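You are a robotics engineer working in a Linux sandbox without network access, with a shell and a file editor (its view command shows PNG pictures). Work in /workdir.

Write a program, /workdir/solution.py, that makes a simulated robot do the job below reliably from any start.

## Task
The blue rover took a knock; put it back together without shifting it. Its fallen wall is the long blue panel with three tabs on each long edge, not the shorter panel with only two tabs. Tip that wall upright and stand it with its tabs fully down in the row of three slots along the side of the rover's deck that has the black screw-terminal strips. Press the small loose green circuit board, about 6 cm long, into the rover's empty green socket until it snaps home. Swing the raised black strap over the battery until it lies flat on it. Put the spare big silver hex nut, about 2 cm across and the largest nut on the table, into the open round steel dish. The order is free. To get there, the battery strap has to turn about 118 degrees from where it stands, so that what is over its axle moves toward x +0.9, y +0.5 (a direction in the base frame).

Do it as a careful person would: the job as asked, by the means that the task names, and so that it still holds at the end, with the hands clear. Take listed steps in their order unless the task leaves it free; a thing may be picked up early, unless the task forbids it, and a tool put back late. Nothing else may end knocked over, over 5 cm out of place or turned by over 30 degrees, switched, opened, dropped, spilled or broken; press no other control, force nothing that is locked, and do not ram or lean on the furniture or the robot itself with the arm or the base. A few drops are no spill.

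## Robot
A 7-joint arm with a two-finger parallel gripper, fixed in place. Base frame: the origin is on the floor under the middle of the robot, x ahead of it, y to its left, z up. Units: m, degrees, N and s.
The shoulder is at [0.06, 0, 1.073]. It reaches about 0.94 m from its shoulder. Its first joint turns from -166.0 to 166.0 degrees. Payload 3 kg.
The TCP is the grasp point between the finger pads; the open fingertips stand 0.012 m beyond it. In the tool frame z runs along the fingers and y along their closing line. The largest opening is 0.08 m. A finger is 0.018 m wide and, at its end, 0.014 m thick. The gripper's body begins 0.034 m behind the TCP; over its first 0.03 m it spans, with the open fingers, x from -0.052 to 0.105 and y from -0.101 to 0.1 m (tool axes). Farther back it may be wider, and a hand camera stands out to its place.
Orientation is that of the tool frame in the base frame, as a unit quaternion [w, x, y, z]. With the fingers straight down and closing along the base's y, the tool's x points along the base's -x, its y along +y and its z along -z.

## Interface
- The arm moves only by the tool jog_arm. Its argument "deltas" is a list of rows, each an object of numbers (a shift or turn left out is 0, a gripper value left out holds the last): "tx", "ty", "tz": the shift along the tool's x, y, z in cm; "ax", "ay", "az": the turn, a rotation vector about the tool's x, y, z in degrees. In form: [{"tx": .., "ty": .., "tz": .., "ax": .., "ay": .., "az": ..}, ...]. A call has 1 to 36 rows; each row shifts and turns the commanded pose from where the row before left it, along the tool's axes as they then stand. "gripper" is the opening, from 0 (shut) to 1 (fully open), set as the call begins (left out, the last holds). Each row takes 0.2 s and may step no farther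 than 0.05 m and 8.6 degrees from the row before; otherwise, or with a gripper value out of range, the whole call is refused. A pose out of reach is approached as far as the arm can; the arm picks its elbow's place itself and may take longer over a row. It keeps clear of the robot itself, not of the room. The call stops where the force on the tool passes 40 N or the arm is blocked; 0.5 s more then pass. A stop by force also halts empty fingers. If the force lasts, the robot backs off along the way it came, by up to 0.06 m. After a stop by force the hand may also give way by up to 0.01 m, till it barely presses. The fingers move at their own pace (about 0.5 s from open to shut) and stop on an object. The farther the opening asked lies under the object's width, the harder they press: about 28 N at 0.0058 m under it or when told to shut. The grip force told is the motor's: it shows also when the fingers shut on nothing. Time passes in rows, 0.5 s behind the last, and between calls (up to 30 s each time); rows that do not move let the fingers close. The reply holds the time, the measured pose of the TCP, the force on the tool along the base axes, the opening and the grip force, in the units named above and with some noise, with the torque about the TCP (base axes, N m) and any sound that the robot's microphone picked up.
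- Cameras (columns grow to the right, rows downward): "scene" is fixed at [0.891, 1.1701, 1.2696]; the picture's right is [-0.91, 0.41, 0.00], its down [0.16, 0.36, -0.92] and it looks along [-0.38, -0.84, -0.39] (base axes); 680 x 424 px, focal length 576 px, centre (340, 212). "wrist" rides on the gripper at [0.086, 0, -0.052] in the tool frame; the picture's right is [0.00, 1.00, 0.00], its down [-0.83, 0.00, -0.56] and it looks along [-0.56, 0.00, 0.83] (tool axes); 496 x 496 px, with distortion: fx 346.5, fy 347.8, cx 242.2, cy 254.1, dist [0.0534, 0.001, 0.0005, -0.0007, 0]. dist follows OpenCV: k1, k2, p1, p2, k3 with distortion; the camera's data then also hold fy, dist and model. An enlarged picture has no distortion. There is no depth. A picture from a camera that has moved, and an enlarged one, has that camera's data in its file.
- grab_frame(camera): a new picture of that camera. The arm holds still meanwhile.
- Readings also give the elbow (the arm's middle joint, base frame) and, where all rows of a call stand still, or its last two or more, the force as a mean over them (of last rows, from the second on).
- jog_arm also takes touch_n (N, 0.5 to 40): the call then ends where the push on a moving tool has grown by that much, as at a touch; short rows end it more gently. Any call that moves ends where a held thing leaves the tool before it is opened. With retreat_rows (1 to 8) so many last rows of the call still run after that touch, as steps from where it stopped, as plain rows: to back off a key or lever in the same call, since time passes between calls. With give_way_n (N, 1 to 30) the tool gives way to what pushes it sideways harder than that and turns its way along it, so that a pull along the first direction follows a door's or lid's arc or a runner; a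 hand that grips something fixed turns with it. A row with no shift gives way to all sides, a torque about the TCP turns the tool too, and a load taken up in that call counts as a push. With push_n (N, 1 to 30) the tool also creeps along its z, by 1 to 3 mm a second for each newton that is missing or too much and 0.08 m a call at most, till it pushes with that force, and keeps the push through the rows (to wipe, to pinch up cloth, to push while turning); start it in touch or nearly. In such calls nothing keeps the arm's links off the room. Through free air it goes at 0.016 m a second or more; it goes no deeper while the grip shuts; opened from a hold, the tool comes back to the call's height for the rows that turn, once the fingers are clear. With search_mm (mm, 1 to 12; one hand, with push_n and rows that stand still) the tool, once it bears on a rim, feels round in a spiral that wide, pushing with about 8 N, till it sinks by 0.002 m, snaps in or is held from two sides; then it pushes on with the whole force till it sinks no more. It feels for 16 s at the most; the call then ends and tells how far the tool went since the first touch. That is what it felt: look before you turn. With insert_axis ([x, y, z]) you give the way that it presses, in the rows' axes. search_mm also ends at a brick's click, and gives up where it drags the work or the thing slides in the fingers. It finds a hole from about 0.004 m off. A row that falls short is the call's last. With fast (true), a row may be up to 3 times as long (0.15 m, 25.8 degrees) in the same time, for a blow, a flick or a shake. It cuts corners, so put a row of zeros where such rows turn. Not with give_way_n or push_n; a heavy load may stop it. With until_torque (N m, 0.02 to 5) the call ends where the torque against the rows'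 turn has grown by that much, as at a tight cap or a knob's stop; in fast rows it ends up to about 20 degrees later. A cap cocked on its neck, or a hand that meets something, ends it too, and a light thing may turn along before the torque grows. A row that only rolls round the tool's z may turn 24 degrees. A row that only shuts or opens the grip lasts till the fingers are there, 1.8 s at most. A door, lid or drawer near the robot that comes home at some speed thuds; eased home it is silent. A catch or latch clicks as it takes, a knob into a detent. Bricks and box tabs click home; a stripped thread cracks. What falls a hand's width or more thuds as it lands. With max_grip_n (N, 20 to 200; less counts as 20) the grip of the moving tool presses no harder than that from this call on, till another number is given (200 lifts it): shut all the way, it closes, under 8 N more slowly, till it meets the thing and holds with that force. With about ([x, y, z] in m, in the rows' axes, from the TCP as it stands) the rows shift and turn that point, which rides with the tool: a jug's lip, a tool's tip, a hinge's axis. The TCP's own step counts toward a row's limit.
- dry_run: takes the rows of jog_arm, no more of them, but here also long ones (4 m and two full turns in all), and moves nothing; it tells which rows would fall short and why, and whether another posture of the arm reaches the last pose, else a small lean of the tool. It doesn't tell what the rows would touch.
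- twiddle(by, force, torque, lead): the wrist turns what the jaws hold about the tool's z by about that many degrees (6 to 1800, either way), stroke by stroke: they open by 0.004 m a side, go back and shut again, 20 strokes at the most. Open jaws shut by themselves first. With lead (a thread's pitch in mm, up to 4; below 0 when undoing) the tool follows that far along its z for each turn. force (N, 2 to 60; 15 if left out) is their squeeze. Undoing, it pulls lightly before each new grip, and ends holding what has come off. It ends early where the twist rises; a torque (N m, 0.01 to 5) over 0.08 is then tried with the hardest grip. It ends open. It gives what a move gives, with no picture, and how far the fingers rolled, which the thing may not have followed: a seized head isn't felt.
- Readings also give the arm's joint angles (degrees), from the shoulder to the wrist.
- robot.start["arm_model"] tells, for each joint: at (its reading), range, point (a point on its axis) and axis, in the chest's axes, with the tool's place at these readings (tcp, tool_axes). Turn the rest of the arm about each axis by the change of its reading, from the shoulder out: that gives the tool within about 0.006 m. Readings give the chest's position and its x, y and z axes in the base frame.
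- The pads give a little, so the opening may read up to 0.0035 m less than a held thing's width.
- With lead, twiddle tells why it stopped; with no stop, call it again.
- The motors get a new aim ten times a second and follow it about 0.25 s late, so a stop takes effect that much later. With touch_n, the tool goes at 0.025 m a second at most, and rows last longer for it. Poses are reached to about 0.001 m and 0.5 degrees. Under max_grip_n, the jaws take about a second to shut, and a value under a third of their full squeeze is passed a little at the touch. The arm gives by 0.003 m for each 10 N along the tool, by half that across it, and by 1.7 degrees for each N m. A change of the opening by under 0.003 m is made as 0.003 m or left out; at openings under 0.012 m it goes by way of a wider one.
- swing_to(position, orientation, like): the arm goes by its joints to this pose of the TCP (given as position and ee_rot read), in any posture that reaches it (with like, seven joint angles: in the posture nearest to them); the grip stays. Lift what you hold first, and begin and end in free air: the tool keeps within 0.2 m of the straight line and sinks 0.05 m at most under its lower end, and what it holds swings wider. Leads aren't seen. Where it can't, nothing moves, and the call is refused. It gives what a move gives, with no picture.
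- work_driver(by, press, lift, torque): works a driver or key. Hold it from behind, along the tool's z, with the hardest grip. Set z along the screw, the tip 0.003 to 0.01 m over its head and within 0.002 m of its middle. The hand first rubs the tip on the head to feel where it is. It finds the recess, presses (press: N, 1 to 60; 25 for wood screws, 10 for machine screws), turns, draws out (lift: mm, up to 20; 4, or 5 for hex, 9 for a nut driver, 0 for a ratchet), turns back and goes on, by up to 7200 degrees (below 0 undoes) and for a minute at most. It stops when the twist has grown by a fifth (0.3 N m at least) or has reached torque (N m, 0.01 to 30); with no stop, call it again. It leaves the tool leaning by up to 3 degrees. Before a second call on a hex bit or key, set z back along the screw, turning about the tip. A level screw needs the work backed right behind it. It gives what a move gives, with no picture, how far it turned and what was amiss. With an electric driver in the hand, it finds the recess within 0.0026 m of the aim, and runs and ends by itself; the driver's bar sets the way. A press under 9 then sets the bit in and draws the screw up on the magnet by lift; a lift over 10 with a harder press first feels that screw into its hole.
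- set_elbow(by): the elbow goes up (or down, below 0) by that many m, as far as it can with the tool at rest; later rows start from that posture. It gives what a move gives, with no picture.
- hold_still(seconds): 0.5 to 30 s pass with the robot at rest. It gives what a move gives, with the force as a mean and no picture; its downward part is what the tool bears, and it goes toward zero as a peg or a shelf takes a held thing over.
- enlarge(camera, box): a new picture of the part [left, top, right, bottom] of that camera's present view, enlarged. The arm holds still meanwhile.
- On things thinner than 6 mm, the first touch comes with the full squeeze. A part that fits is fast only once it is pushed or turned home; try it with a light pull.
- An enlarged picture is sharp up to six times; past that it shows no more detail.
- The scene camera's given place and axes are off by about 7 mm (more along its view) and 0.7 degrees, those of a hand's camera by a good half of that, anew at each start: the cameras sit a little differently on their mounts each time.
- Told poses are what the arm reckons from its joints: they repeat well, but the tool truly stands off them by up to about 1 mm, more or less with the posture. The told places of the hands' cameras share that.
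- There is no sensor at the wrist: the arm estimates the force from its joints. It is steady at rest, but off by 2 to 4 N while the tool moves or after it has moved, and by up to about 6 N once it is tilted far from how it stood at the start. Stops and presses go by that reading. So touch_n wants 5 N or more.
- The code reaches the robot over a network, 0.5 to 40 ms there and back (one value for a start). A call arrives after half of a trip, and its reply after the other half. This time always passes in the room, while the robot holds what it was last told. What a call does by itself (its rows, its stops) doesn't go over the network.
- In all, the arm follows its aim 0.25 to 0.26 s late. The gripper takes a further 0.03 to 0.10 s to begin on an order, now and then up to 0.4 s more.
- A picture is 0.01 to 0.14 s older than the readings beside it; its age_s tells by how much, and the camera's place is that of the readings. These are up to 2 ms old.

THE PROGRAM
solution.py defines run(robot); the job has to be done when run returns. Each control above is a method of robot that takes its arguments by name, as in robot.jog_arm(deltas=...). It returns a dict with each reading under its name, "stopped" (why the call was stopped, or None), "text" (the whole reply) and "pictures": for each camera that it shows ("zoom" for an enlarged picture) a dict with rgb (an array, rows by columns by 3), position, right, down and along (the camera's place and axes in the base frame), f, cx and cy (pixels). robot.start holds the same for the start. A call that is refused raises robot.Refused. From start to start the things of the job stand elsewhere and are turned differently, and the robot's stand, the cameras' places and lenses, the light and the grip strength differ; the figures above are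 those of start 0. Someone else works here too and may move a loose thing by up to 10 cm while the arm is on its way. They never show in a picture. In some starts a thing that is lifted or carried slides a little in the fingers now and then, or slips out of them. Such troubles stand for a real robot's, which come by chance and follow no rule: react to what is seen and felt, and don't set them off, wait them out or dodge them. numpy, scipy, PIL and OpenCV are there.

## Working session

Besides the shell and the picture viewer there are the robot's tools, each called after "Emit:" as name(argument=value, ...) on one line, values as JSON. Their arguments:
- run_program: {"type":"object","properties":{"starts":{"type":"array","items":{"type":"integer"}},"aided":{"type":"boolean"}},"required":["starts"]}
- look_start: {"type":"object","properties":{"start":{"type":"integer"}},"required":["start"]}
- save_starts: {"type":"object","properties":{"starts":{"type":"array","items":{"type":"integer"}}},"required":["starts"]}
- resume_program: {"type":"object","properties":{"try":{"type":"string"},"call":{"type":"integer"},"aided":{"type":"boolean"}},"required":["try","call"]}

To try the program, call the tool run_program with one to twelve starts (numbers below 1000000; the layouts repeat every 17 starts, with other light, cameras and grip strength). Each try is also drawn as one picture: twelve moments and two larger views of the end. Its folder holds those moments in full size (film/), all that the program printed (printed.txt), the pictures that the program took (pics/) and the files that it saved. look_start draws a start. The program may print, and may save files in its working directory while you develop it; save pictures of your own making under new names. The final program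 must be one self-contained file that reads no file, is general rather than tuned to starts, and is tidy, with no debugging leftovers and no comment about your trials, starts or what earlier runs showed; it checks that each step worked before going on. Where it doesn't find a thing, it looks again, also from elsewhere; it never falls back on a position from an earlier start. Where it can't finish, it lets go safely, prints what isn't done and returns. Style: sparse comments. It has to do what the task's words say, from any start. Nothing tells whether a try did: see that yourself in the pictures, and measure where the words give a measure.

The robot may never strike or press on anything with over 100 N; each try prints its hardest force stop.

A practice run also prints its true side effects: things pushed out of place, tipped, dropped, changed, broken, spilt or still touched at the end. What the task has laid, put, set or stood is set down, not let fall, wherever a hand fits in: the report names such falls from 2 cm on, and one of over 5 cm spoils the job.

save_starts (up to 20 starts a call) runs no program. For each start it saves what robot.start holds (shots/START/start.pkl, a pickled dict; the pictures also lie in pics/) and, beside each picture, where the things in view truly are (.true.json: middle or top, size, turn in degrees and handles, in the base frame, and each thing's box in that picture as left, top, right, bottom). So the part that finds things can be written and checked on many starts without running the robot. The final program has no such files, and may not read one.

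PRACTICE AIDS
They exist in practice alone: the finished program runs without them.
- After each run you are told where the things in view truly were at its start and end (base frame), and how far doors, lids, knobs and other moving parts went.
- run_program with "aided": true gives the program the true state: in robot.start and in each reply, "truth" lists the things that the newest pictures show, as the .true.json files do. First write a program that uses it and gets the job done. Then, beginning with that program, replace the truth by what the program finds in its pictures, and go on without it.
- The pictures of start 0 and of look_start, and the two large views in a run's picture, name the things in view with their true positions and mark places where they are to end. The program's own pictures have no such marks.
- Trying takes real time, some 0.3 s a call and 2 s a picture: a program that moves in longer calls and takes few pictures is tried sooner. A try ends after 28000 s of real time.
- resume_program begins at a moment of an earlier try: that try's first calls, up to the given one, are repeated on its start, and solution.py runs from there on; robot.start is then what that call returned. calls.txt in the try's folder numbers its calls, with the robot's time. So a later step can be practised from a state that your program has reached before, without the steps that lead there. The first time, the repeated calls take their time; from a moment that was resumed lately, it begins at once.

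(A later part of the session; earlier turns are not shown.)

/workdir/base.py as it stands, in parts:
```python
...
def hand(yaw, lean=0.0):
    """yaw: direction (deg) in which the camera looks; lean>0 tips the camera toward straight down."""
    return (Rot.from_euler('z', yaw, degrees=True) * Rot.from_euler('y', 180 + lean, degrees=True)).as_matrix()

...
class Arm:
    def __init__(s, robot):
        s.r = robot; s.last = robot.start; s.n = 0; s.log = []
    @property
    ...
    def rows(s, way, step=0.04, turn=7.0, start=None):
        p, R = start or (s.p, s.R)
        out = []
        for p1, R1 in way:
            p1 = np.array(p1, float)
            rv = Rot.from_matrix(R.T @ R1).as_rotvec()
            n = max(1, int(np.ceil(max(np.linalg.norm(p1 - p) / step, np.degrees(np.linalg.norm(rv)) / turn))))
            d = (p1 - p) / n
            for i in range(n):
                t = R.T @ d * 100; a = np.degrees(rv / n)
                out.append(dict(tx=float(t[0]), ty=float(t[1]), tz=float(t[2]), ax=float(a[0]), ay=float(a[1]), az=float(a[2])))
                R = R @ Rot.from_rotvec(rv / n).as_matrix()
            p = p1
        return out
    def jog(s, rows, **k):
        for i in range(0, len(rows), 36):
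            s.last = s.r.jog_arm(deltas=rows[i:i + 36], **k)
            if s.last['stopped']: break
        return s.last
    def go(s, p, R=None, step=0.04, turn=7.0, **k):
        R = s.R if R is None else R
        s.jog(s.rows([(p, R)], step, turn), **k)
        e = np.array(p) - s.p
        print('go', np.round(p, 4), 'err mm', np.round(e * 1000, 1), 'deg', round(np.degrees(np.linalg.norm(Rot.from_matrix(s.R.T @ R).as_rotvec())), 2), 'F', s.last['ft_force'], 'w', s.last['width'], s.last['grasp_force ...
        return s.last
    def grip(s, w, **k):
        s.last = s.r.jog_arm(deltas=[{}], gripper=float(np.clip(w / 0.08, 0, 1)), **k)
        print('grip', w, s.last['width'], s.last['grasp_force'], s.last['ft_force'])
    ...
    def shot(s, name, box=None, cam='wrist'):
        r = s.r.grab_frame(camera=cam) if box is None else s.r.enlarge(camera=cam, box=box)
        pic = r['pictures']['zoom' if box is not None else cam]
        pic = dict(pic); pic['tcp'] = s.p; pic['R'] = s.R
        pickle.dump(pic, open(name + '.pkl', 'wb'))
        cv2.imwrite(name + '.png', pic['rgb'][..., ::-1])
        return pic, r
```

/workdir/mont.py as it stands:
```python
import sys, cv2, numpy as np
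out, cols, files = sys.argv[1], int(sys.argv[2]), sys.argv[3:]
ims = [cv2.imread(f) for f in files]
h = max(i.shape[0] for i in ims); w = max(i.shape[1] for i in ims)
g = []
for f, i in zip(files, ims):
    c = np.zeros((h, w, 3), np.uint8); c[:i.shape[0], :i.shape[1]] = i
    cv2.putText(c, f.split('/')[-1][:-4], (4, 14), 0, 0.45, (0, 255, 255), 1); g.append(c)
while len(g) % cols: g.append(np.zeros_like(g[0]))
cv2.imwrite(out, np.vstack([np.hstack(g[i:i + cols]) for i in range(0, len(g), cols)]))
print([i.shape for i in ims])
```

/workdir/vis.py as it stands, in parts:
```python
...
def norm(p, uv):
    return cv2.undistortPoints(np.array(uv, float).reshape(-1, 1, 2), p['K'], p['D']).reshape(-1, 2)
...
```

View /workdir/v/m.png

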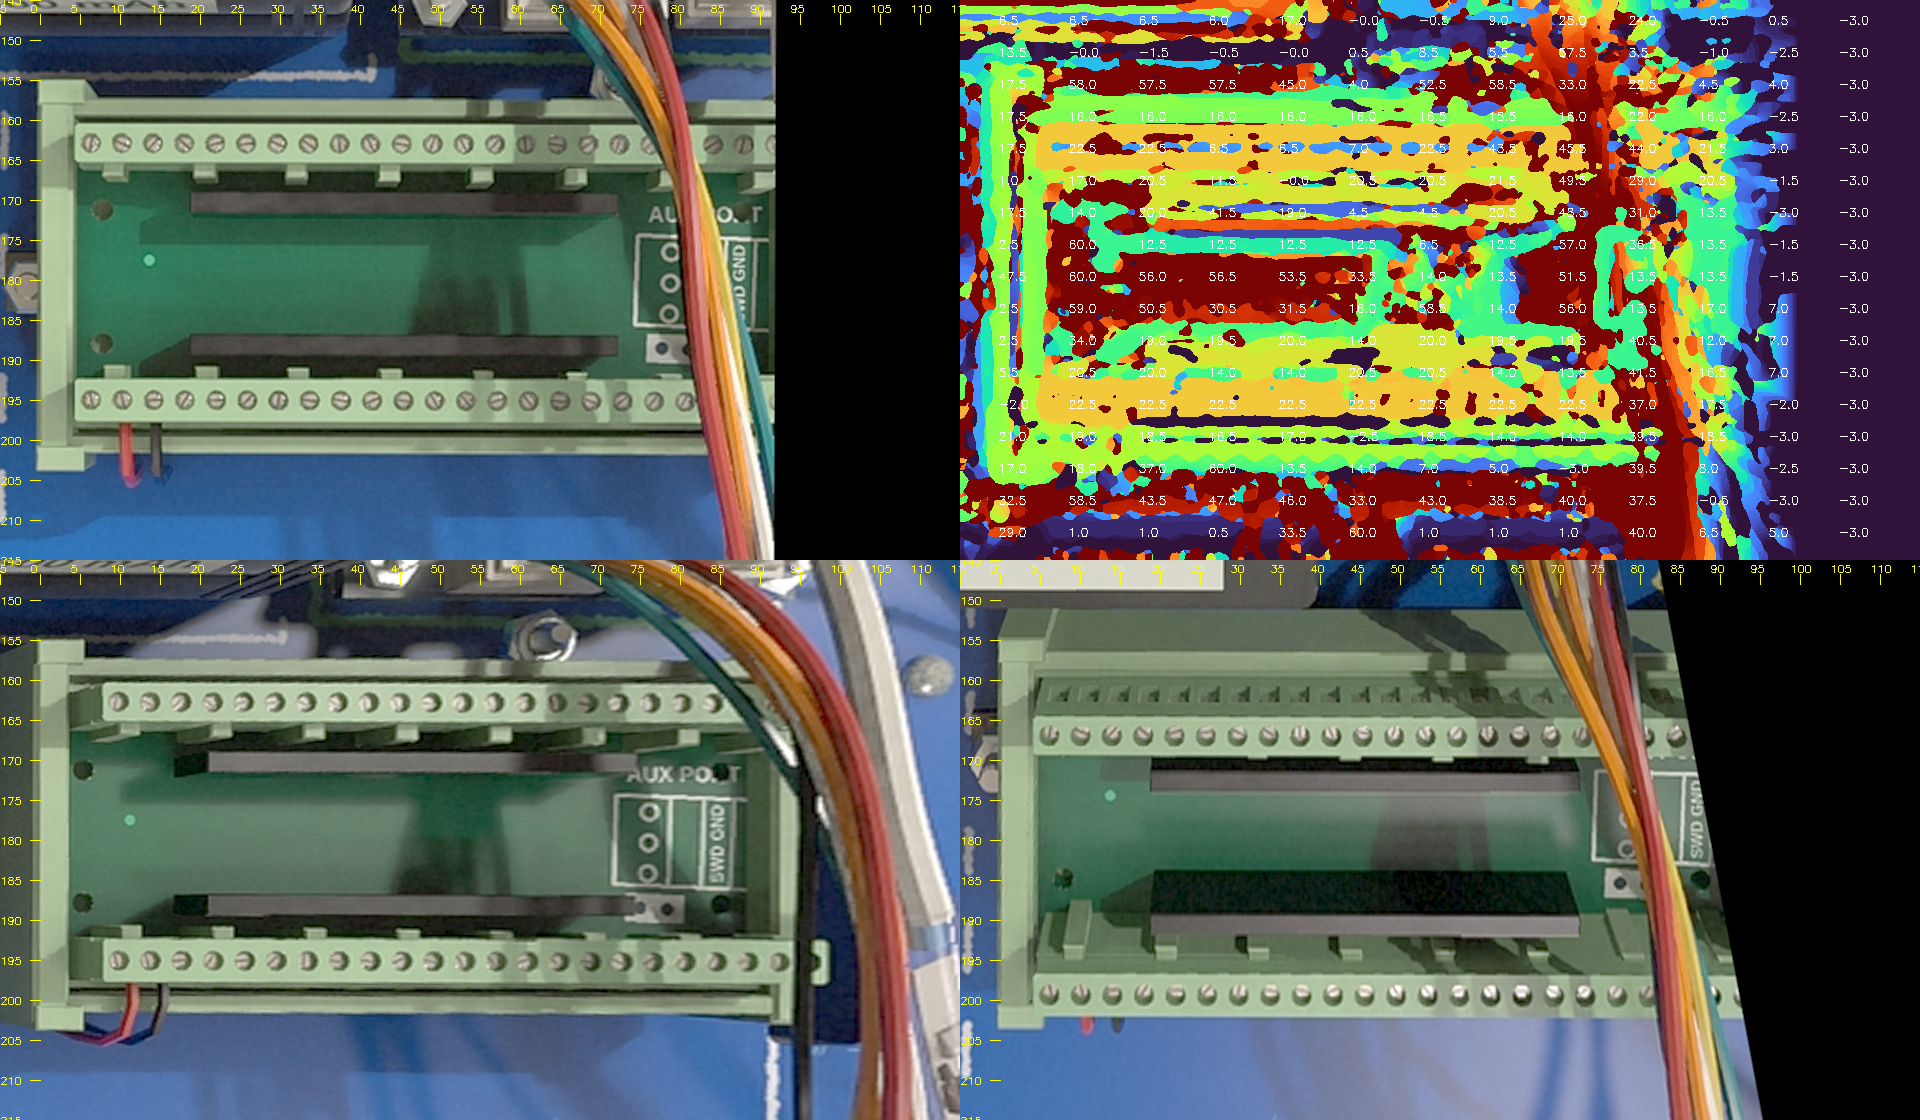

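```bash
cd /workdir; python3 - <<'EOF'
s=open('base.py').read()
s=s.replace("s.r = robot; s.last = robot.start; s.n = 0; s.log = []","s.r = robot; s.last = robot.start; s.cp, s.cR = s.p, s.R")
s=s.replace("p, R = start or (s.p, s.R)","p, R = s.cp, s.cR")
i=s.index("    def go(s"); j=s.index("    def grip(s")
s=s[:i]+'''    def path(s, way, step=0.04, turn=7.0, **k):
        s.jog(s.rows(way, step, turn), **k)
        p, R = way[-1]
        s.cp, s.cR = np.array(p, float), R
        if s.last['stopped'] or 'push_n' in k: s.cp = s.p
        e = s.p - np.array(p)
        print('go', np.round(p, 4), 'err', np.round(e * 1000, 1), np.round(Rot.from_matrix(s.R @ R.T).as_rotvec(degrees=True), 2), 'F', s.last['ft_force'], 'w', s.last['width'], s.last['grasp_force'], (s.last['stopped'] or '')[:70], s.last.get('sound', ''))
        return s.last
    def go(s, p, R=None, step=0.04, turn=7.0, **k):
        return s.path([(p, s.cR if R is None else R)], step, turn, **k)
    def tail(s):
        t = s.last['text']; print('   ', t[t.index('chest axes'):].split('\\n', 1)[-1] if t.count('\\n', t.index('chest axes')) else '', s.last['joint angles'])
'''+s[j:]
open('base.py','w').write(s)
EOF
cat > e4.py <<'EOF'
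def run(robot):
    a = Arm(robot)
    a.go([0.35, 0.40, 1.1])
    T = np.array([0.508, 0.282, 0.95]); R = hand(-60)
    a.go(T + [0, 0, 0.1], R)
    a.go(T, R)
    rng = np.random.default_rng(0)
    for d in (0.002, 0.005, 0.02):
        for i in range(4):
            v = rng.normal(size=3); v *= d / np.linalg.norm(v)
            a.path([(T + v, R), (T, R)])
    print('descent')
    for i in range(10):
        a.go(T - [0, 0, 0.0015 * (i + 1)], R)
    print('yaw')
    for y in (0.2, 0.4, 0.6, 0.8, 1.0, 0, 3, 0, -3, 0):
        a.go(T, hand(-60 + y))
    print('wiggle')
    for y in (0.2, 0.4, 0.6, 0):
        a.path([(T, hand(-60 + y + 2)), (T, hand(-60 + y))])
    for i in range(3):
        a.jog([{}] * 5); a.go(T)
EOF
cat base.py e4.py > solution.py
```

```text
(no output)
```

Emit:
run_program(starts=[0], aided=true)

```text
start 0: the program ran to its end; ended at 44 s after 45 calls; force stops 0; side effects: none; picture: runs/006_start0/film.png
truly, at the start (base frame, m): slotted wall panel middle [0.269, 0.518, 0.746], turned -60.0 degrees; far deck slots top [0.508, 0.282, 0.812], turned 120.0 degrees; rover chassis middle [0.574, 0.429, 0.805], turned 120.0 degrees; battery strap middle [0.61, 0.269, 0.88], turned to 120.0 degrees (shut -3.0, open 170.0); nut middle [0.403, 0.615, 0.744], turned 135.0 degrees; steel parts dish middle [0.322, 0.7, 0.752], turned -138.0 degrees; work lamp switch middle [0.113, 0.585, 0.774], slid to 0.008 (shut 0.0, open 0.008); work lamp cord middle [0.077, 0.701, 0.754]
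truly, at the end (base frame, m): slotted wall panel middle [0.269, 0.518, 0.746], turned -60.0 degrees; far deck slots top [0.508, 0.282, 0.812], turned 120.0 degrees; rover chassis middle [0.574, 0.429, 0.805], turned 120.0 degrees; battery strap middle [0.61, 0.269, 0.88], turned to 120.0 degrees (shut -3.0, open 170.0); nut middle [0.403, 0.615, 0.744], turned 135.0 degrees; steel parts dish middle [0.322, 0.7, 0.752], turned -138.0 degrees; motor nut middle [0.573, 0.241, 0.827], turned 120.0 degrees; motor nut middle [0.595, 0.254, 0.827], turned 120.0 degrees; motor nut middle [0.587, 0.214, 0.827], turned 120.0 degrees; motor nut middle [0.611, 0.226, 0.827], turned 120.0 degrees; rover battery middle [0.636, 0.307, 0.839], turned 120.0 degrees; caster nut middle [0.553, 0.397, 0.827], turned 120.0 degrees; drive wheel middle [0.555, 0.212, 0.778], turned to 0.0 degrees (shut 0.0, open 360.0); timber stand middle [0.63, 0.321, 0.776], turned 120.0 degrees; balance wire middle [0.693, 0.156, 0.798]; balance wire middle [0.696, 0.157, 0.799]
truly, parts that move: battery strap turns from -3 (shut) to 170 (open) degrees: 120 at the start, 120 to 120 on the way, 120 at the end; work lamp switch slides from 0 (shut) to 8 (open) mm: 8 at the start, 8 to 8 on the way, 8 at the end; drive wheel turns from 0 (shut) to 360 (open) degrees: 0 at the start, 0 to 0 on the way, 0 at the end; drive wheel turns from 0 (shut) to 360 (open) degrees: 0 at the start, 0 to 0 on the way, 0 at the end; drive wheel turns from 0 (shut) to 360 (open) degrees: 0 at the start, 0 to 0 on the way, 0 at the end
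06  0.1 ] F [0.0, -1.9, 0.6] w 0.0799 0.0  
go [0.508  0.282  0.9455] err [ 0.2 -0.1  0.2] [ 0.1  -0.06  0.1 ] F [0.1, -1.1, 0.0] w 0.0799 0.1  
go [0.508 0.282 0.944] err [ 0.2 -0.1  0.1] [ 0.1  -0.06  0.1 ] F [1.3, -0.7, 0.4] w 0.0799 0.0  
go [0.508  0.282  0.9425] err [0.1 0.  0.2] [ 0.1  -0.06  0.1 ] F [1.1, -0.7, 0.6] w 0.0799 0.1  
go [0.508 0.282 0.941] err [ 0.3 -0.1 -0.1] [ 0.1  -0.06  0.1 ] F [-0.4, -1.1, 0.5] w 0.0799 0.2  
go [0.508  0.282  0.9395] err [0.2 0.  0. ] [ 0.1  -0.06  0.1 ] F [-0.9, -0.8, -0.3] w 0.0799 0.0  
go [0.508 0.282 0.938] err [ 0.5 -0.3  0.2] [ 0.1  -0.06  0.1 ] F [-0.5, -1.1, -0.7] w 0.0799 0.1  
go [0.508  0.282  0.9365] err [ 0.7 -0.1  0.5] [ 0.1  -0.06  0.1 ] F [-0.4, -0.9, -0.6] w 0.0799 0.1  
go [0.508 0.282 0.935] err [ 0.6 -0.1 -0.2] [ 0.1  -0.06  0.1 ] F [0.2, -0.8, 0.3] w 0.0799 0.0  
yaw
go [0.508 0.282 0.95 ] err [0.6 0.  0.4] [ 0.04 -0.16 -0.1 ] F [-0.8, 0.5, -1.0] w 0.0799 0.1  
go [0.508 0.282 0.95 ] err [0.6 0.1 0.2] [ 0.1  -0.06 -0.3 ] F [-0.7, 0.5, -1.0] w 0.0799 0.1  
go [0.508 0.282 0.95 ] err [0.6 0.1 0.2] [ 0.1  -0.06  0.07] F [-0.9, 0.3, -1.4] w 0.0799 0.1  
go [0.508 0.282 0.95 ] err [0.6 0.1 0.2] [ 0.1  -0.06 -0.13] F [-0.8, 0.2, -1.4] w 0.0799 0.1  
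go [0.508 0.282 0.95 ] err [0.7 0.  0.2] [ 0.1  -0.06  0.08] F [-0.6, 0.6, -1.5] w 0.0799 0.1  
go [0.508 0.282 0.95 ] err [0.6 0.1 0.2] [ 0.1  -0.06 -0.26] F [-0.6, -0.3, -0.7] w 0.0799 0.1  
go [0.508 0.282 0.95 ] err [0.7 0.  0.2] [ 0.1  -0.05  0.03] F [-1.4, 0.2, -1.1] w 0.0799 0.1  
go [0.508 0.282 0.95 ] err [0.7 0.1 0.3] [ 0.1  -0.06  0.1 ] F [-1.8, -0.5, -1.6] w 0.0799 0.1  
go [0.508 0.282 0.95 ] err [0.7 0.1 0.3] [ 0.1  -0.06 -0.09] F [-0.1, -0.6, -1.9] w 0.0799 0.1  
go [0.508 0.282 0.95 ] err [0.7 0.  0.3] [ 0.04 -0.16  0.25] F [0.8, 0.0, -1.1] w 0.0799 0.0  
wiggle
go [0.508 0.282 0.95 ] err [ 0.8 -0.1  0.4] [ 0.04 -0.16  0.05] F [0.5, -0.9, -1.0] w 0.0799 0.0  
go [0.508 0.282 0.95 ] err [ 0.8 -0.1  0.4] [ 0.04 -0.16 -0.15] F [1.2, 0.0, 0.1] w 0.0799 0.0  
go [0.508 0.282 0.95 ] err [ 0.9 -0.1  0.3] [ 0.1  -0.06  0.07] F [0.8, 0.6, 1.0] w 0.0799 0.0  
go [0.508 0.282 0.95 ] err [0.9 0.  0.4] [ 0.14 -0.21 -0.  ] F [1.6, -1.1, -0.7] w 0.0799 0.0  
go [0.508 0.282 0.95 ] err [ 0.9 -0.1  0.4] [ 0.14 -0.21  0.1 ] F [1.6, -1.1, -0.8] w 0.0799 0.0  
go [0.508 0.282 0.95 ] err [ 0.9 -0.1  0.4] [ 0.14 -0.21  0.1 ] F [1.6, -1.0, -0.7] w 0.0799 0.1  
go [0.508 0.282 0.95 ] err [ 0.9 -0.1  0.4] [ 0.14 -0.21  0.1 ] F [1.6, -1.1, -0.8] w 0.0799 0.0
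```

```bash
cd /workdir; cut -c1-100 $(ls -d runs/* | tail -1)/printed.txt | head -12
```

```text
go [0.35 0.4  1.1 ] err [-0.4  0.7  0.2] [0. 0. 0.] F [0.2, 0.0, -1.1] w 0.0799 0.2  
go [0.508 0.282 1.05 ] err [-0.5  0.4 -0.1] [-0.31 -0.08 -0.  ] F [-0.2, -0.2, 0.3] w 0.0799 0.1  
go [0.508 0.282 0.95 ] err [0.3 0.  0.1] [-0.21 -0.14  0.1 ] F [0.2, 0.5, -0.2] w 0.0799 0.2  
go [0.508 0.282 0.95 ] err [ 0.3  0.1 -0.1] [-0.21 -0.14  0.1 ] F [0.9, 0.8, -0.2] w 0.0799 0.1  
go [0.508 0.282 0.95 ] err [0.4 0.  0. ] [-0.21 -0.14  0.1 ] F [0.6, 0.4, -0.2] w 0.0799 0.0  
go [0.508 0.282 0.95 ] err [ 0.7  0.4 -0.3] [-0.21 -0.14  0.1 ] F [0.3, 0.8, -0.2] w 0.0799 0.1  
go [0.508 0.282 0.95 ] err [ 0.1  0.4 -0.6] [-0.21 -0.14  0.1 ] F [0.1, 0.8, -1.4] w 0.0799 0.1  
go [0.508 0.282 0.95 ] err [ 0.4 -0.2 -0.1] [-0.21 -0.14  0.1 ] F [0.1, 1.8, 0.5] w 0.0799 0.2  
go [0.508 0.282 0.95 ] err [0.8 0.3 0.2] [-0.21 -0.14  0.1 ] F [0.8, -0.3, -1.1] w 0.0799 0.1  
go [0.508 0.282 0.95 ] err [0.2 0.  0.3] [-0.21 -0.14  0.1 ] F [1.2, -0.7, -0.7] w 0.0799 0.0  
go [0.508 0.282 0.95 ] err [ 0.  -0.1 -0.2] [-0.21 -0.14  0.1 ] F [0.9, -0.1, -0.2] w 0.0799 0.1  
go [0.508 0.282 0.95 ] err [ 0.5  0.  -0.2] [ 0.04 -0.16  0.1 ] F [1.3, -0.1, -0.9] w 0.0799 0.0  
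```

```bash
cd /workdir; cat > e5.py <<'EOF'
def dirs(deg):
    a = np.radians(deg)
    return np.array([np.cos(a), np.sin(a), 0]), np.array([np.sin(a), -np.cos(a), 0])
Z = np.array([0, 0, 1.])
def truth(a, name):
    r = a.r.grab_frame(camera='scene')
    print([{k: v for k, v in t.items() if k in ('name', 'centre', 'yaw', 'tilt', 'now', 'foot_top_z')} for t in r['truth'] if t['name'] in name])
def run(robot):
    a = Arm(robot)
    U, V = dirs(120.35)
    a.go([0.35, 0.40, 1.05])
    H = np.array([0.624, 0.277, 0.853]); R = hand(30.35)
    tip = lambda v, z: H + V * v + Z * (z + 0.012)
    a.go(tip(-0.05, 0.09), R, gripper=0)
    a.go(tip(-0.048, 0.034), R); a.shot('s0')
    a.go(tip(-0.02, 0.034), R, step=0.005, touch_n=10); a.shot('s1'); truth(a, ['battery strap'])
    a.go(tip(0.005, 0.034), R, step=0.005, touch_n=10); a.shot('s2'); truth(a, ['battery strap'])
    a.go(tip(0.025, 0.028), R, step=0.005, touch_n=10); a.shot('s3'); truth(a, ['battery strap'])
    a.go(tip(0.030, -0.003), R, step=0.003, touch_n=8); a.tail(); a.shot('s4'); truth(a, ['battery strap'])
    a.jog([{}] * 4, push_n=8); a.cp = a.p; a.tail(); print(a.p, a.last['ft_force']); truth(a, ['battery strap'])
    a.go(tip(0.03, 0.09), R); a.shot('s5'); truth(a, ['battery strap', 'rover chassis'])
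    U, V = dirs(120)
    C = np.array([0.269, 0.518, 0.74]); w = -V; lean = 35.0
    a.go(C + Z * 0.2 + V * 0.1, hand(120), gripper=0.06 / 0.08)
    R = hand(210, lean); t = R[:, 2]
    G = C + U * 0.0065 + w * (0.025 + 0.0084) + Z * 0.0062 - 0.012 * t
    a.go(G - t * 0.04 + Z * 0.05, R); a.tail()
    a.go(G - t * 0.04, R); a.shot('p0')
    a.go(G, R, step=0.004, touch_n=8); a.shot('p1'); a.shot('p1s', [400, 180, 680, 355], 'scene')
    a.grip(0); a.shot('p2')
    E = C - w * 0.0365
    for ang in (30, 60, 90):
        way = []
        for q in np.arange(ang - 24, ang + 1, 6):
            Q = Rot.from_rotvec(np.cross(w, Z) * np.radians(q)).as_matrix()
            way.append((E + Q @ (G - E) + Z * 0.003, Q @ R))
        a.path(way); a.tail(); truth(a, ['slotted wall panel']); a.shot(f'pt{ang}'); a.shot(f'pt{ang}s', [400, 180, 680, 355], 'scene')
    a.go(a.cp - Z * 0.008, step=0.002, touch_n=5); truth(a, ['slotted wall panel'])
    a.grip(0.06); truth(a, ['slotted wall panel'])
    a.go(a.cp + Z * 0.03 - a.cR[:, 2] * 0.02)
    a.go(a.cp + Z * 0.05); truth(a, ['slotted wall panel']); a.shot('p9'); a.shot('p9s', [400, 180, 680, 355], 'scene')
EOF
cat base.py e5.py > solution.py
```

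```text
(no output)
```

Emit:
run_program(starts=[0], aided=true)

```text
start 0: the program ran to its end; ended at 38 s after 51 calls; force stops 1, the hardest at 40 N; side effects: none; picture: runs/007_start0/film.png
truly, at the start (base frame, m): slotted wall panel middle [0.269, 0.518, 0.746], turned -60.0 degrees; far deck slots top [0.508, 0.282, 0.812], turned 120.0 degrees; rover chassis middle [0.574, 0.429, 0.805], turned 120.0 degrees; battery strap middle [0.61, 0.269, 0.88], turned to 120.0 degrees (shut -3.0, open 170.0); nut middle [0.403, 0.615, 0.744], turned 135.0 degrees; steel parts dish middle [0.322, 0.7, 0.752], turned -138.0 degrees; work lamp switch middle [0.113, 0.585, 0.774], slid to 0.008 (shut 0.0, open 0.008); work lamp cord middle [0.077, 0.701, 0.754]
truly, at the end (base frame, m): slotted wall panel middle [0.308, 0.54, 0.777], turned -60.0 degrees; rover chassis middle [0.574, 0.429, 0.805], turned 120.0 degrees; battery strap middle [0.651, 0.293, 0.852], turned to -0.4 degrees (shut -3.0, open 170.0); nut middle [0.403, 0.615, 0.744], turned 135.0 degrees; steel parts dish middle [0.322, 0.7, 0.752], turned -138.0 degrees; controller module middle [0.446, 0.544, 0.742], turned 135.0 degrees; work lamp switch middle [0.113, 0.585, 0.774], slid to 0.008 (shut 0.0, open 0.008); alcohol pad tin middle [0.184, 0.721, 0.749], turned 135.0 degrees; nail brush middle [0.297, 0.806, 0.757], turned -155.0 degrees; work lamp cord middle [0.077, 0.701, 0.754]; timber stand middle [0.63, 0.321, 0.776], turned 120.0 degrees; rover battery middle [0.636, 0.307, 0.839], turned 120.0 degrees; mandrel card middle [0.713, 0.582, 0.742], turned 136.0 degrees; cordless glue gun middle [0.719, 0.675, 0.754], turned 96.0 degrees; cutting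 bit card middle [0.735, 0.538, 0.743], turned 136.0 degrees
truly, parts that move: battery strap turns from -3 (shut) to 170 (open) degrees: 120 at the start, -0.4 to 120 on the way, -0.4 at the end; work lamp switch slides from 0 (shut) to 8 (open) mm: 8 at the start, 8 to 8 on the way, 8 at the end; drive wheel turns from 0 (shut) to 360 (open) degrees: 0 at the start, 0 to 0 on the way, 0 at the end; drive wheel turns from 0 (shut) to 360 (open) degrees: 0 at the start, 0 to 0 on the way, 0 at the end; drive wheel turns from 0 (shut) to 360 (open) degrees: 0 at the start, 0 to 0 on the way, 0 at the end; reverse switch slides from 0 (shut) to 3 (open) mm: 0 at the start, 0 to 0 on the way, 0 at the end; light switch slides from 0 (shut) to 3 (open) mm: 0 at the start, 0 to 0 on the way, 0 at the end
err [-0.6  0.1 -4.6] [-0.11 -0.03  0.03] F [-0.6, 0.1, 1.3] w 0.0 21.4  
[{'name': 'rover chassis', 'centre': [0.574, 0.429, 0.805], 'yaw': 120.0, 'tilt': 0, 'foot_top_z': [0.739, 0.87]}, {'name': 'battery strap', 'centre': [0.651, 0.293, 0.852], 'now': -0.4}]
go [0.3556 0.568  0.94  ] err [-0.4  0.1 -5.9] [-0.1   0.06  0.16] F [1.1, 0.8, 0.5] w 0.0598 0.1  
go [0.211  0.492  0.8388] err [-0.4  0.1 -5.5] [0.29 0.12 0.24] F [-0.2, -1.9, -0.2] w 0.0598 0.1  
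     [69.0, 18.4, 4.0, 136.2, -95.1, 24.0, -48.0]
go [0.211  0.492  0.7888] err [ 0.3  0.5 -5.2] [0.35 0.14 0.03] F [-0.3, 0.3, -1.1] w 0.0598 0.0  
go [0.2309 0.5035 0.756 ] err [-3.7 -2.2 -0.6] [ 0.1   0.22 -0.06] F [-0.1, -0.1, -1.0] w 0.0598 0.0 stopped in row 11: the force on the tool passed its limit at 40 N (the 
grip 0 0.0364 27.7 [0.0, -0.4, -0.8]
go [0.2467 0.5126 0.7953] err [ 0.5  0.9 -0.2] [ 0.16  0.18 -0.16] F [0.6, -0.6, -2.2] w 0.0364 28.0  
    stops so far: 1, the hardest at 40 N [41.7, 30.8, 25.4, 127.4, -38.6, 24.9, -111.1]
[{'name': 'slotted wall panel', 'centre': [0.28, 0.524, 0.766], 'yaw': -60.0, 'tilt': 61, 'foot_top_z': [0.742, 0.789]}]
go [0.2761 0.5296 0.8175] err [-0.  -0.   0.4] [0.21 0.31 0.22] F [0.0, -0.9, -1.1] w 0.0364 28.0  
    stops so far: 1, the hardest at 40 N [28.6, 44.4, 39.4, 104.0, -14.2, 61.8, -137.1]
[{'name': 'slotted wall panel', 'centre': [0.292, 0.531, 0.775], 'yaw': -60.0, 'tilt': 31, 'foot_top_z': [0.74, 0.811]}]
go [0.3112 0.5499 0.8198] err [0.7 0.4 1.1] [0.18 0.2  0.07] F [0.1, -0.1, 3.6] w 0.0364 28.6  
    stops so far: 1, the hardest at 40 N [36.8, 70.9, 37.5, 57.4, -5.4, 106.3, -141.9]
[{'name': 'slotted wall panel', 'centre': [0.308, 0.54, 0.777], 'yaw': -60.0, 'tilt': 1, 'foot_top_z': [0.74, 0.814]}]
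go [0.3112 0.5499 0.8118] err [1.2 0.5 8.9] [0.28 0.06 0.16] F [0.4, -0.3, 1.4] w 0.0364 27.8 stopped in row 3: the force on the tool changed by as much as was aske 
[{'name': 'slotted wall panel', 'centre': [0.308, 0.54, 0.777], 'yaw': -60.0, 'tilt': 0, 'foot_top_z': [0.74, 0.813]}]
grip 0.06 0.0605 0.0 [0.3, 0.3, 1.0]
[{'name': 'slotted wall panel', 'centre': [0.308, 0.54, 0.777], 'yaw': -60.0, 'tilt': 0, 'foot_top_z': [0.74, 0.813]}]
go [0.3266 0.5586 0.8622] err [-0.2 -0.6  0.1] [0.28 0.06 0.16] F [-0.5, -0.4, 1.0] w 0.0605 0.1  
go [0.3266 0.5586 0.9122] err [-0.7 -0.5 -0.1] [0.28 0.06 0.16] F [0.9, 0.9, -0.4] w 0.0605 0.0  
[{'name': 'slotted wall panel', 'centre': [0.308, 0.54, 0.777], 'yaw': -60.0, 'tilt': 0, 'foot_top_z': [0.74, 0.813]}]
```

```bash
cd /workdir; cd $(ls -d runs/* | tail -1); head -26 printed.txt | cut -c1-330; python3 ../../mont.py ../../v/m.png 3 s2.png s5.png p1.png p1s.png pt60s.png pt90s.png p9s.png pt90.png pt30.png
```

```text
go [0.35 0.4  1.05] err [ 0.4 -0.6  0.2] [0.   0.11 0.  ] F [0.1, -0.1, -0.8] w 0.0799 0.2  
go [0.5809 0.2517 0.955 ] err [ 0.3 -0.6  0.4] [-0.14  0.08  0.14] F [0.6, 0.8, -0.5] w 0.0 21.0  
go [0.5826 0.2527 0.899 ] err [ 0.5  0.1 -0.2] [-0.14  0.08  0.03] F [1.1, -0.2, -0.1] w 0.0 20.8  
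go [0.6067 0.2669 0.899 ] err [ 0.2 -0.4  0. ] [-0.14  0.08  0.03] F [-0.9, 0.3, 0.3] w 0.0 21.6  
[{'name': 'battery strap', 'centre': [0.62, 0.275, 0.884], 'now': 97.7}]
go [0.6283 0.2795 0.899 ] err [ 0.2 -0.2  0.5] [-0.14  0.08  0.03] F [0.4, 1.0, 0.4] w 0.0 21.0  
[{'name': 'battery strap', 'centre': [0.637, 0.285, 0.88], 'now': 61.4}]
go [0.6456 0.2896 0.893 ] err [ 0.3 -0.  -0.3] [-0.14  0.08  0.03] F [0.7, 0.8, 0.0] w 0.0 21.4  
[{'name': 'battery strap', 'centre': [0.647, 0.29, 0.87], 'now': 33.9}]
go [0.6499 0.2922 0.862 ] err [ 0.3 -0.5  6.7] [-0.14  0.08  0.03] F [0.8, -1.3, 0.3] w 0.0 21.4 stopped in row 11: the force on the tool changed by as much as was ask 
    stopped in row 11: the force on the tool changed by as much as was asked; the commanded pose now lies on the row's line, as far along as the tool got [34.8, 33.7, -9.3, 102.1, 7.1, 44.9, -8.5]
[{'name': 'battery strap', 'centre': [0.651, 0.293, 0.852], 'now': -0.4}]
     [34.7, 33.8, -9.3, 102.0, 7.1, 44.9, -8.5]
[0.6502 0.2917 0.8686] [-2.3, -2.9, 8.9]
[{'name': 'battery strap', 'centre': [0.651, 0.293, 0.852], 'now': -0.4}]
go [0.6499 0.2922 0.955 ] err [-0.6  0.1 -4.6] [-0.11 -0.03  0.03] F [-0.6, 0.1, 1.3] w 0.0 21.4  
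[{'name': 'rover chassis', 'centre': [0.574, 0.429, 0.805], 'yaw': 120.0, 'tilt': 0, 'foot_top_z': [0.739, 0.87]}, {'name': 'battery strap', 'centre': [0.651, 0.293, 0.852], 'now': -0.4}]
go [0.3556 0.568  0.94  ] err [-0.4  0.1 -5.9] [-0.1   0.06  0.16] F [1.1, 0.8, 0.5] w 0.0598 0.1  
go [0.211  0.492  0.8388] err [-0.4  0.1 -5.5] [0.29 0.12 0.24] F [-0.2, -1.9, -0.2] w 0.0598 0.1  
     [69.0, 18.4, 4.0, 136.2, -95.1, 24.0, -48.0]
go [0.211  0.492  0.7888] err [ 0.3  0.5 -5.2] [0.35 0.14 0.03] F [-0.3, 0.3, -1.1] w 0.0598 0.0  
go [0.2309 0.5035 0.756 ] err [-3.7 -2.2 -0.6] [ 0.1   0.22 -0.06] F [-0.1, -0.1, -1.0] w 0.0598 0.0 stopped in row 11: the force on the tool passed its limit at 40 N (the 
grip 0 0.0364 27.7 [0.0, -0.4, -0.8]
go [0.2467 0.5126 0.7953] err [ 0.5  0.9 -0.2] [ 0.16  0.18 -0.16] F [0.6, -0.6, -2.2] w 0.0364 28.0  
    stops so far: 1, the hardest at 40 N [41.7, 30.8, 25.4, 127.4, -38.6, 24.9, -111.1]
[{'name': 'slotted wall panel', 'centre': [0.28, 0.524, 0.766], 'yaw': -60.0, 'tilt': 61, 'foot_top_z': [0.742, 0.789]}]
[(496, 496, 3), (496, 496, 3), (496, 496, 3), (424, 680, 3), (424, 680, 3), (424, 680, 3), (424, 680, 3), (496, 496, 3), (496, 496, 3)]
```

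View /workdir/v/m.png

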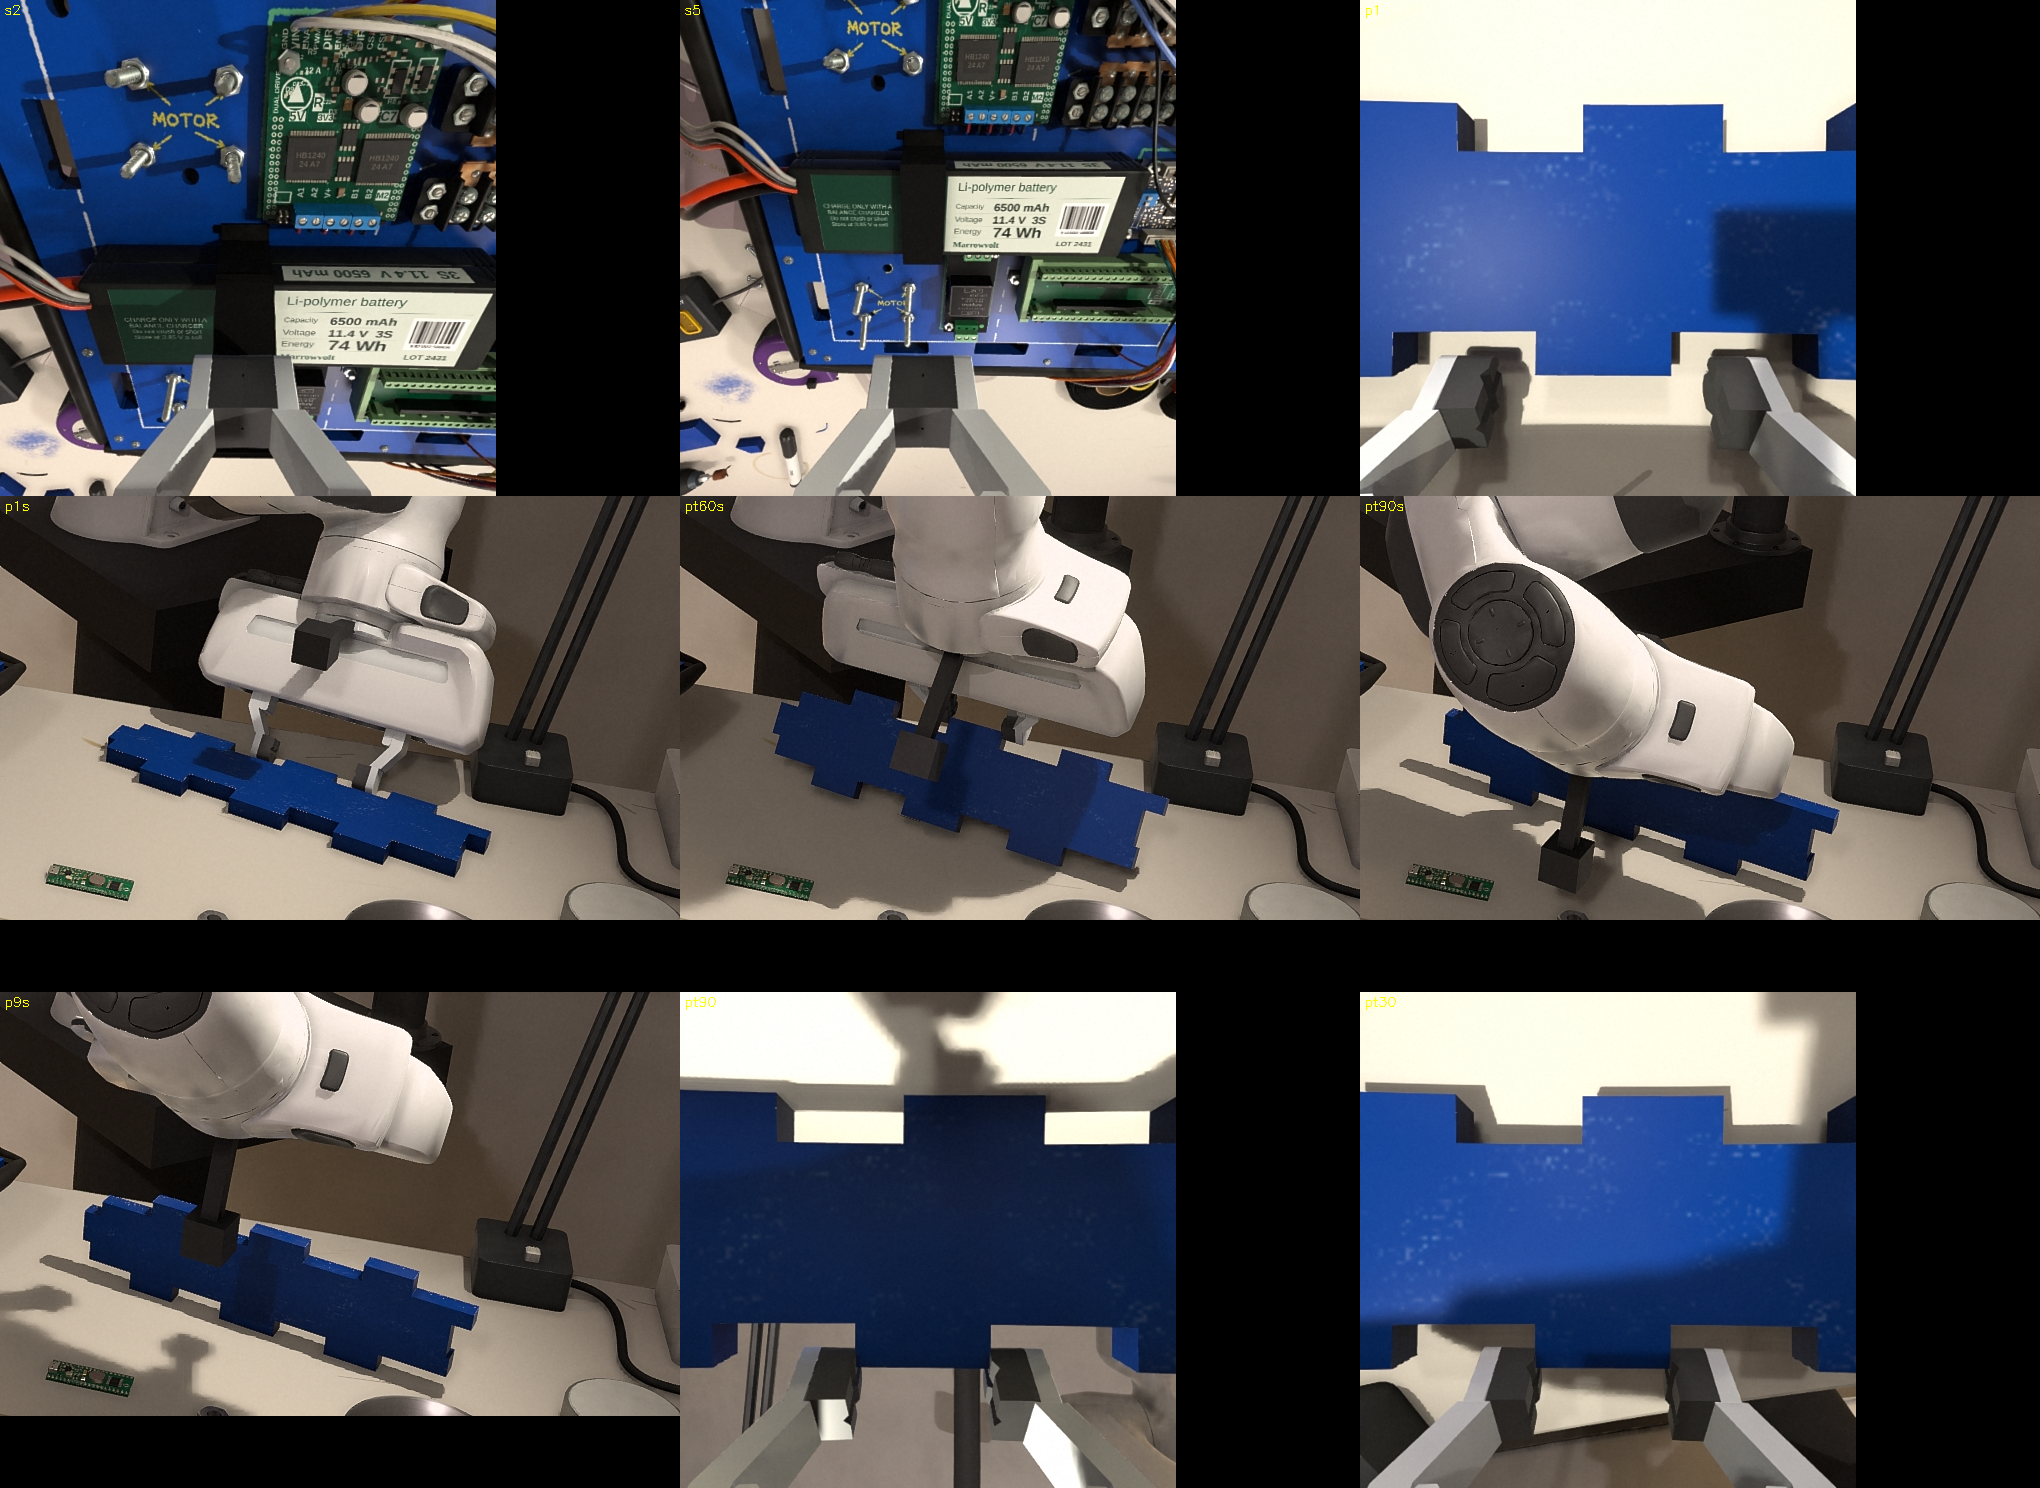

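```bash
cd /workdir; tail -6 runs/007_start0/calls.txt; python3 - <<'EOF'
s=open('base.py').read()
s=s.replace("s.last = robot.start; s.cp","s.last = robot.start if 'position' in robot.start else robot.hold_still(seconds=0.5); s.cp")
s=s.replace("        e = s.p - np.array(p)\n","        elif np.linalg.norm(s.p - p) > 0.0012 and np.linalg.norm(s.last['ft_force']) < 5: s.cp = s.p\n        e = s.p - np.array(p)\n")
s+='''    def exact(s, p, R, back=(0, 0, 0.003)):
        p = np.array(p)
        for i in range(4):
            s.path([(p + back, R @ Rot.from_rotvec([0, 0, 1.2], degrees=True).as_matrix()), (p, R)])
            if np.linalg.norm(s.p - p) < 0.0003 and np.degrees(Rot.from_matrix(s.R @ R.T).magnitude()) < 0.2: break
            s.cp = s.p
            s.cR = Rot.from_rotvec(0.6 * Rot.from_matrix(s.R @ R.T).as_rotvec()).as_matrix() @ R
def dirs(deg):
    a = np.radians(deg)
    return np.array([np.cos(a), np.sin(a), 0]), np.array([np.sin(a), -np.cos(a), 0])
Z = np.array([0, 0, 1.])
def truth(a, name, cam='scene'):
    r = a.r.grab_frame(camera=cam)
    print([{k: v for k, v in t.items() if k in ('name', 'centre', 'yaw', 'tilt', 'now', 'foot_top_z')} for t in r['truth'] if t['name'] in name])
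'''
open('base.py','w').write(s)
EOF
cat > e6.py <<'EOF'
def run(robot):
    a = Arm(robot)
    U, V = dirs(120)
    C = np.array([0.308, 0.540, 0.74])
    a.go(C + Z * 0.17, hand(120), gripper=0.5); a.shot('u0')
    a.exact(C + Z * 0.1, hand(120)); a.shot('u1')
    a.go(C + Z * 0.053, step=0.01)
    a.grip(0); a.shot('u2')
    a.go(C + Z * 0.11, step=0.01); a.last = robot.hold_still(seconds=0.5); print(a.last['text'][-400:]); a.shot('u3')
    a.go(C + Z * 0.2)
    U, V = dirs(120.35)
    S = np.array([0.508, 0.282, 0]) - 0.007 * U; R = hand(-59.65)
    a.go(S + Z * 0.96, R); a.tail()
    a.exact(S + Z * 0.885, R); a.shot('u4'); truth(a, ['slotted wall panel'], 'wrist')
    a.go(S + Z * 0.860, R, step=0.0015, touch_n=6); a.tail(); a.shot('u5'); truth(a, ['slotted wall panel'], 'wrist')
    a.jog([{}] * 5, push_n=10, search_mm=3); print(a.last['text']); truth(a, ['slotted wall panel'], 'wrist')
    a.grip(0.04); a.cp = a.p
    a.go(a.cp + Z * 0.08); truth(a, ['slotted wall panel', 'rover chassis'], 'wrist'); a.shot('u6')
EOF
cat base.py e6.py > solution.py
```

```text
46 35.5 s grab_frame
47 36.5 s jog_arm
48 37.5 s jog_arm
49 37.5 s grab_frame
50 37.6 s grab_frame
51 37.6 s enlarge
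```

Emit:
resume_program(try="007_start0", call=48, aided=true)

```text
start 0: the program ran to its end; ended at 82 s after 28 calls; force stops 1, the hardest at 40 N; side effects: none; picture: runs/008_start0/film.png
truly, at the start (base frame, m): slotted wall panel middle [0.269, 0.518, 0.746], turned -60.0 degrees; far deck slots top [0.508, 0.282, 0.812], turned 120.0 degrees; rover chassis middle [0.574, 0.429, 0.805], turned 120.0 degrees; battery strap middle [0.61, 0.269, 0.88], turned to 120.0 degrees (shut -3.0, open 170.0); nut middle [0.403, 0.615, 0.744], turned 135.0 degrees; steel parts dish middle [0.322, 0.7, 0.752], turned -138.0 degrees; work lamp switch middle [0.113, 0.585, 0.774], slid to 0.008 (shut 0.0, open 0.008); work lamp cord middle [0.077, 0.701, 0.754]
truly, at the end (base frame, m): slotted wall panel middle [0.518, 0.285, 0.849], turned 118.0 degrees; rover chassis middle [0.585, 0.435, 0.805], turned 118.0 degrees; battery strap middle [0.657, 0.297, 0.852], turned to -0.4 degrees (shut -3.0, open 170.0); nut middle [0.403, 0.615, 0.744], turned 135.0 degrees; steel parts dish middle [0.322, 0.7, 0.752], turned -138.0 degrees; motor nut middle [0.578, 0.247, 0.827], turned 118.0 degrees; motor nut middle [0.6, 0.26, 0.827], turned 118.0 degrees; motor nut middle [0.591, 0.22, 0.827], turned 118.0 degrees; motor nut middle [0.615, 0.231, 0.827], turned 118.0 degrees; rover battery middle [0.642, 0.311, 0.839], turned 118.0 degrees; drive wheel middle [0.559, 0.22, 0.778], turned to 0.0 degrees (shut 0.0, open 360.0); timber stand middle [0.634, 0.323, 0.776], turned 120.0 degrees; balance wire middle [0.693, 0.159, 0.798]; balance wire middle [0.697, 0.159, 0.799]; balance wire middle [0.699, 0.16, 0.799]; balance wire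 middle [0.701, 0.162, 0.799]
truly, parts that move: battery strap turns from -3 (shut) to 170 (open) degrees: 120 at the start, -0.4 to 120 on the way, -0.4 at the end; work lamp switch slides from 0 (shut) to 8 (open) mm: 8 at the start, 8 to 8 on the way, 8 at the end; drive wheel turns from 0 (shut) to 360 (open) degrees: 0 at the start, 0 to 0 on the way, 0 at the end; drive wheel turns from 0 (shut) to 360 (open) degrees: 0 at the start, 0 to 0 on the way, 0 at the end; drive wheel turns from 0 (shut) to 360 (open) degrees: 0 at the start, 0 to 0 on the way, 0 at the end; brass wool slides from 0 (shut) to 11 (open) mm: -0 at the start, -0 to -0 on the way, -0 at the end
, -2.81]
ft_torque: [-0.09, -0.02, 0.03]
width: 0.0126
grasp_force: 28.4
joint angles: [45.2, 28.0, 20.3, 117.4, -15.8, 37.1, -44.0]
elbow: [0.1921, 0.1738, 1.3159]
chest position: [-0.0, 0.0001, 1.0729]
chest axes: [[1.0, 0.0, 0.0], [0.0, 1.0, 0.0], [0.0, 0.0, 1.0]]
stops so far: 1, the hardest at 40 N
go [0.308 0.54  0.94 ] err [-1.1 -1.2 -0.2] [-0.16  0.04 -0.1 ] F [-0.1, 0.8, -3.0] w 0.0126 28.3  
go [0.5115 0.276  0.96  ] err [1.  1.4 0. ] [ 0.14 -0.21  0.32] F [0.5, 0.2, -1.1] w 0.0126 28.2  
    stops so far: 1, the hardest at 40 N [31.9, 5.4, -0.4, 129.6, 0.1, 44.6, 90.8]
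go [0.5115 0.276  0.885 ] err [ 0.1 -0.1  0.8] [ 0.4  -0.23  0.22] F [0.9, -0.8, -1.6] w 0.0126 28.1  
go [0.5115 0.276  0.885 ] err [ 0.1  0.2 -0.1] [-0.1   0.06 -0.1 ] F [1.0, -0.4, -2.1] w 0.0126 27.7  
[{'name': 'slotted wall panel', 'centre': [0.511, 0.276, 0.868], 'yaw': 120.0, 'tilt': 0, 'foot_top_z': [0.831, 0.905]}]
go [0.5115 0.276  0.86  ] err [-0.1  0.5 11.2] [-0.04  0.16 -0.1 ] F [0.8, -0.8, -0.3] w 0.0126 27.8 stopped in row 11: the force on the tool changed by as much as was ask 
    stops so far: 1, the hardest at 40 N
stopped in row 11: the force on the tool changed by as much as was asked; the commanded pose now lies on the row's line, as far along as the tool got [35.7, 15.4, -4.1, 131.6, 1.9, 33.0, 89.9]
[{'name': 'slotted wall panel', 'centre': [0.511, 0.277, 0.855], 'yaw': 120.0, 'tilt': 0, 'foot_top_z': [0.818, 0.892]}]
clock: 79.6
position: [0.5082, 0.2786, 0.8711]
ee_rot: [0.002, 0.502, 0.865, 0.007]
ft_force: [6.9, 3.3, 4.6]
mean force: [-0.33, -1.78, 6.31]
ft_torque: [0.1, 0.07, -0.48]
width: 0.0126
grasp_force: 27.8
joint angles: [35.6, 15.0, -3.7, 132.6, 2.2, 31.6, 90.5]
elbow: [0.1941, 0.0901, 1.357]
joints allow a turn about the tool's z of: [30.0, -340.0]
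the tool went since the first touch: [-0.0032, 0.002, -0.0002]
chest position: [0.0001, 0.0001, 1.0729]
chest axes: [[1.0, 0.0, -0.0001], [0.0, 1.0, 0.0], [0.0001, 0.0, 1.0]]
stops so far: 1, the hardest at 40 N
[{'name': 'slotted wall panel', 'centre': [0.508, 0.279, 0.854], 'yaw': 119.0, 'tilt': 1, 'foot_top_z': [0.816, 0.892]}]
grip 0.04 0.0392 0.0 [-1.3, 0.0, 2.3]
go [0.5079 0.2783 0.9519] err [-2.4 -1.5 -3.8] [ 0.01  0.26 -1.02] F [1.2, 0.0, -1.3] w 0.0396 0.1  
[{'name': 'slotted wall panel', 'centre': [0.518, 0.285, 0.849], 'yaw': 118.0, 'tilt': 0, 'foot_top_z': [0.812, 0.885]}, {'name': 'rover chassis', 'centre': [0.585, 0.435, 0.805], 'yaw': 118.0, 'tilt': 0, 'foot_top_z': [0.739, 0.87]}]
```

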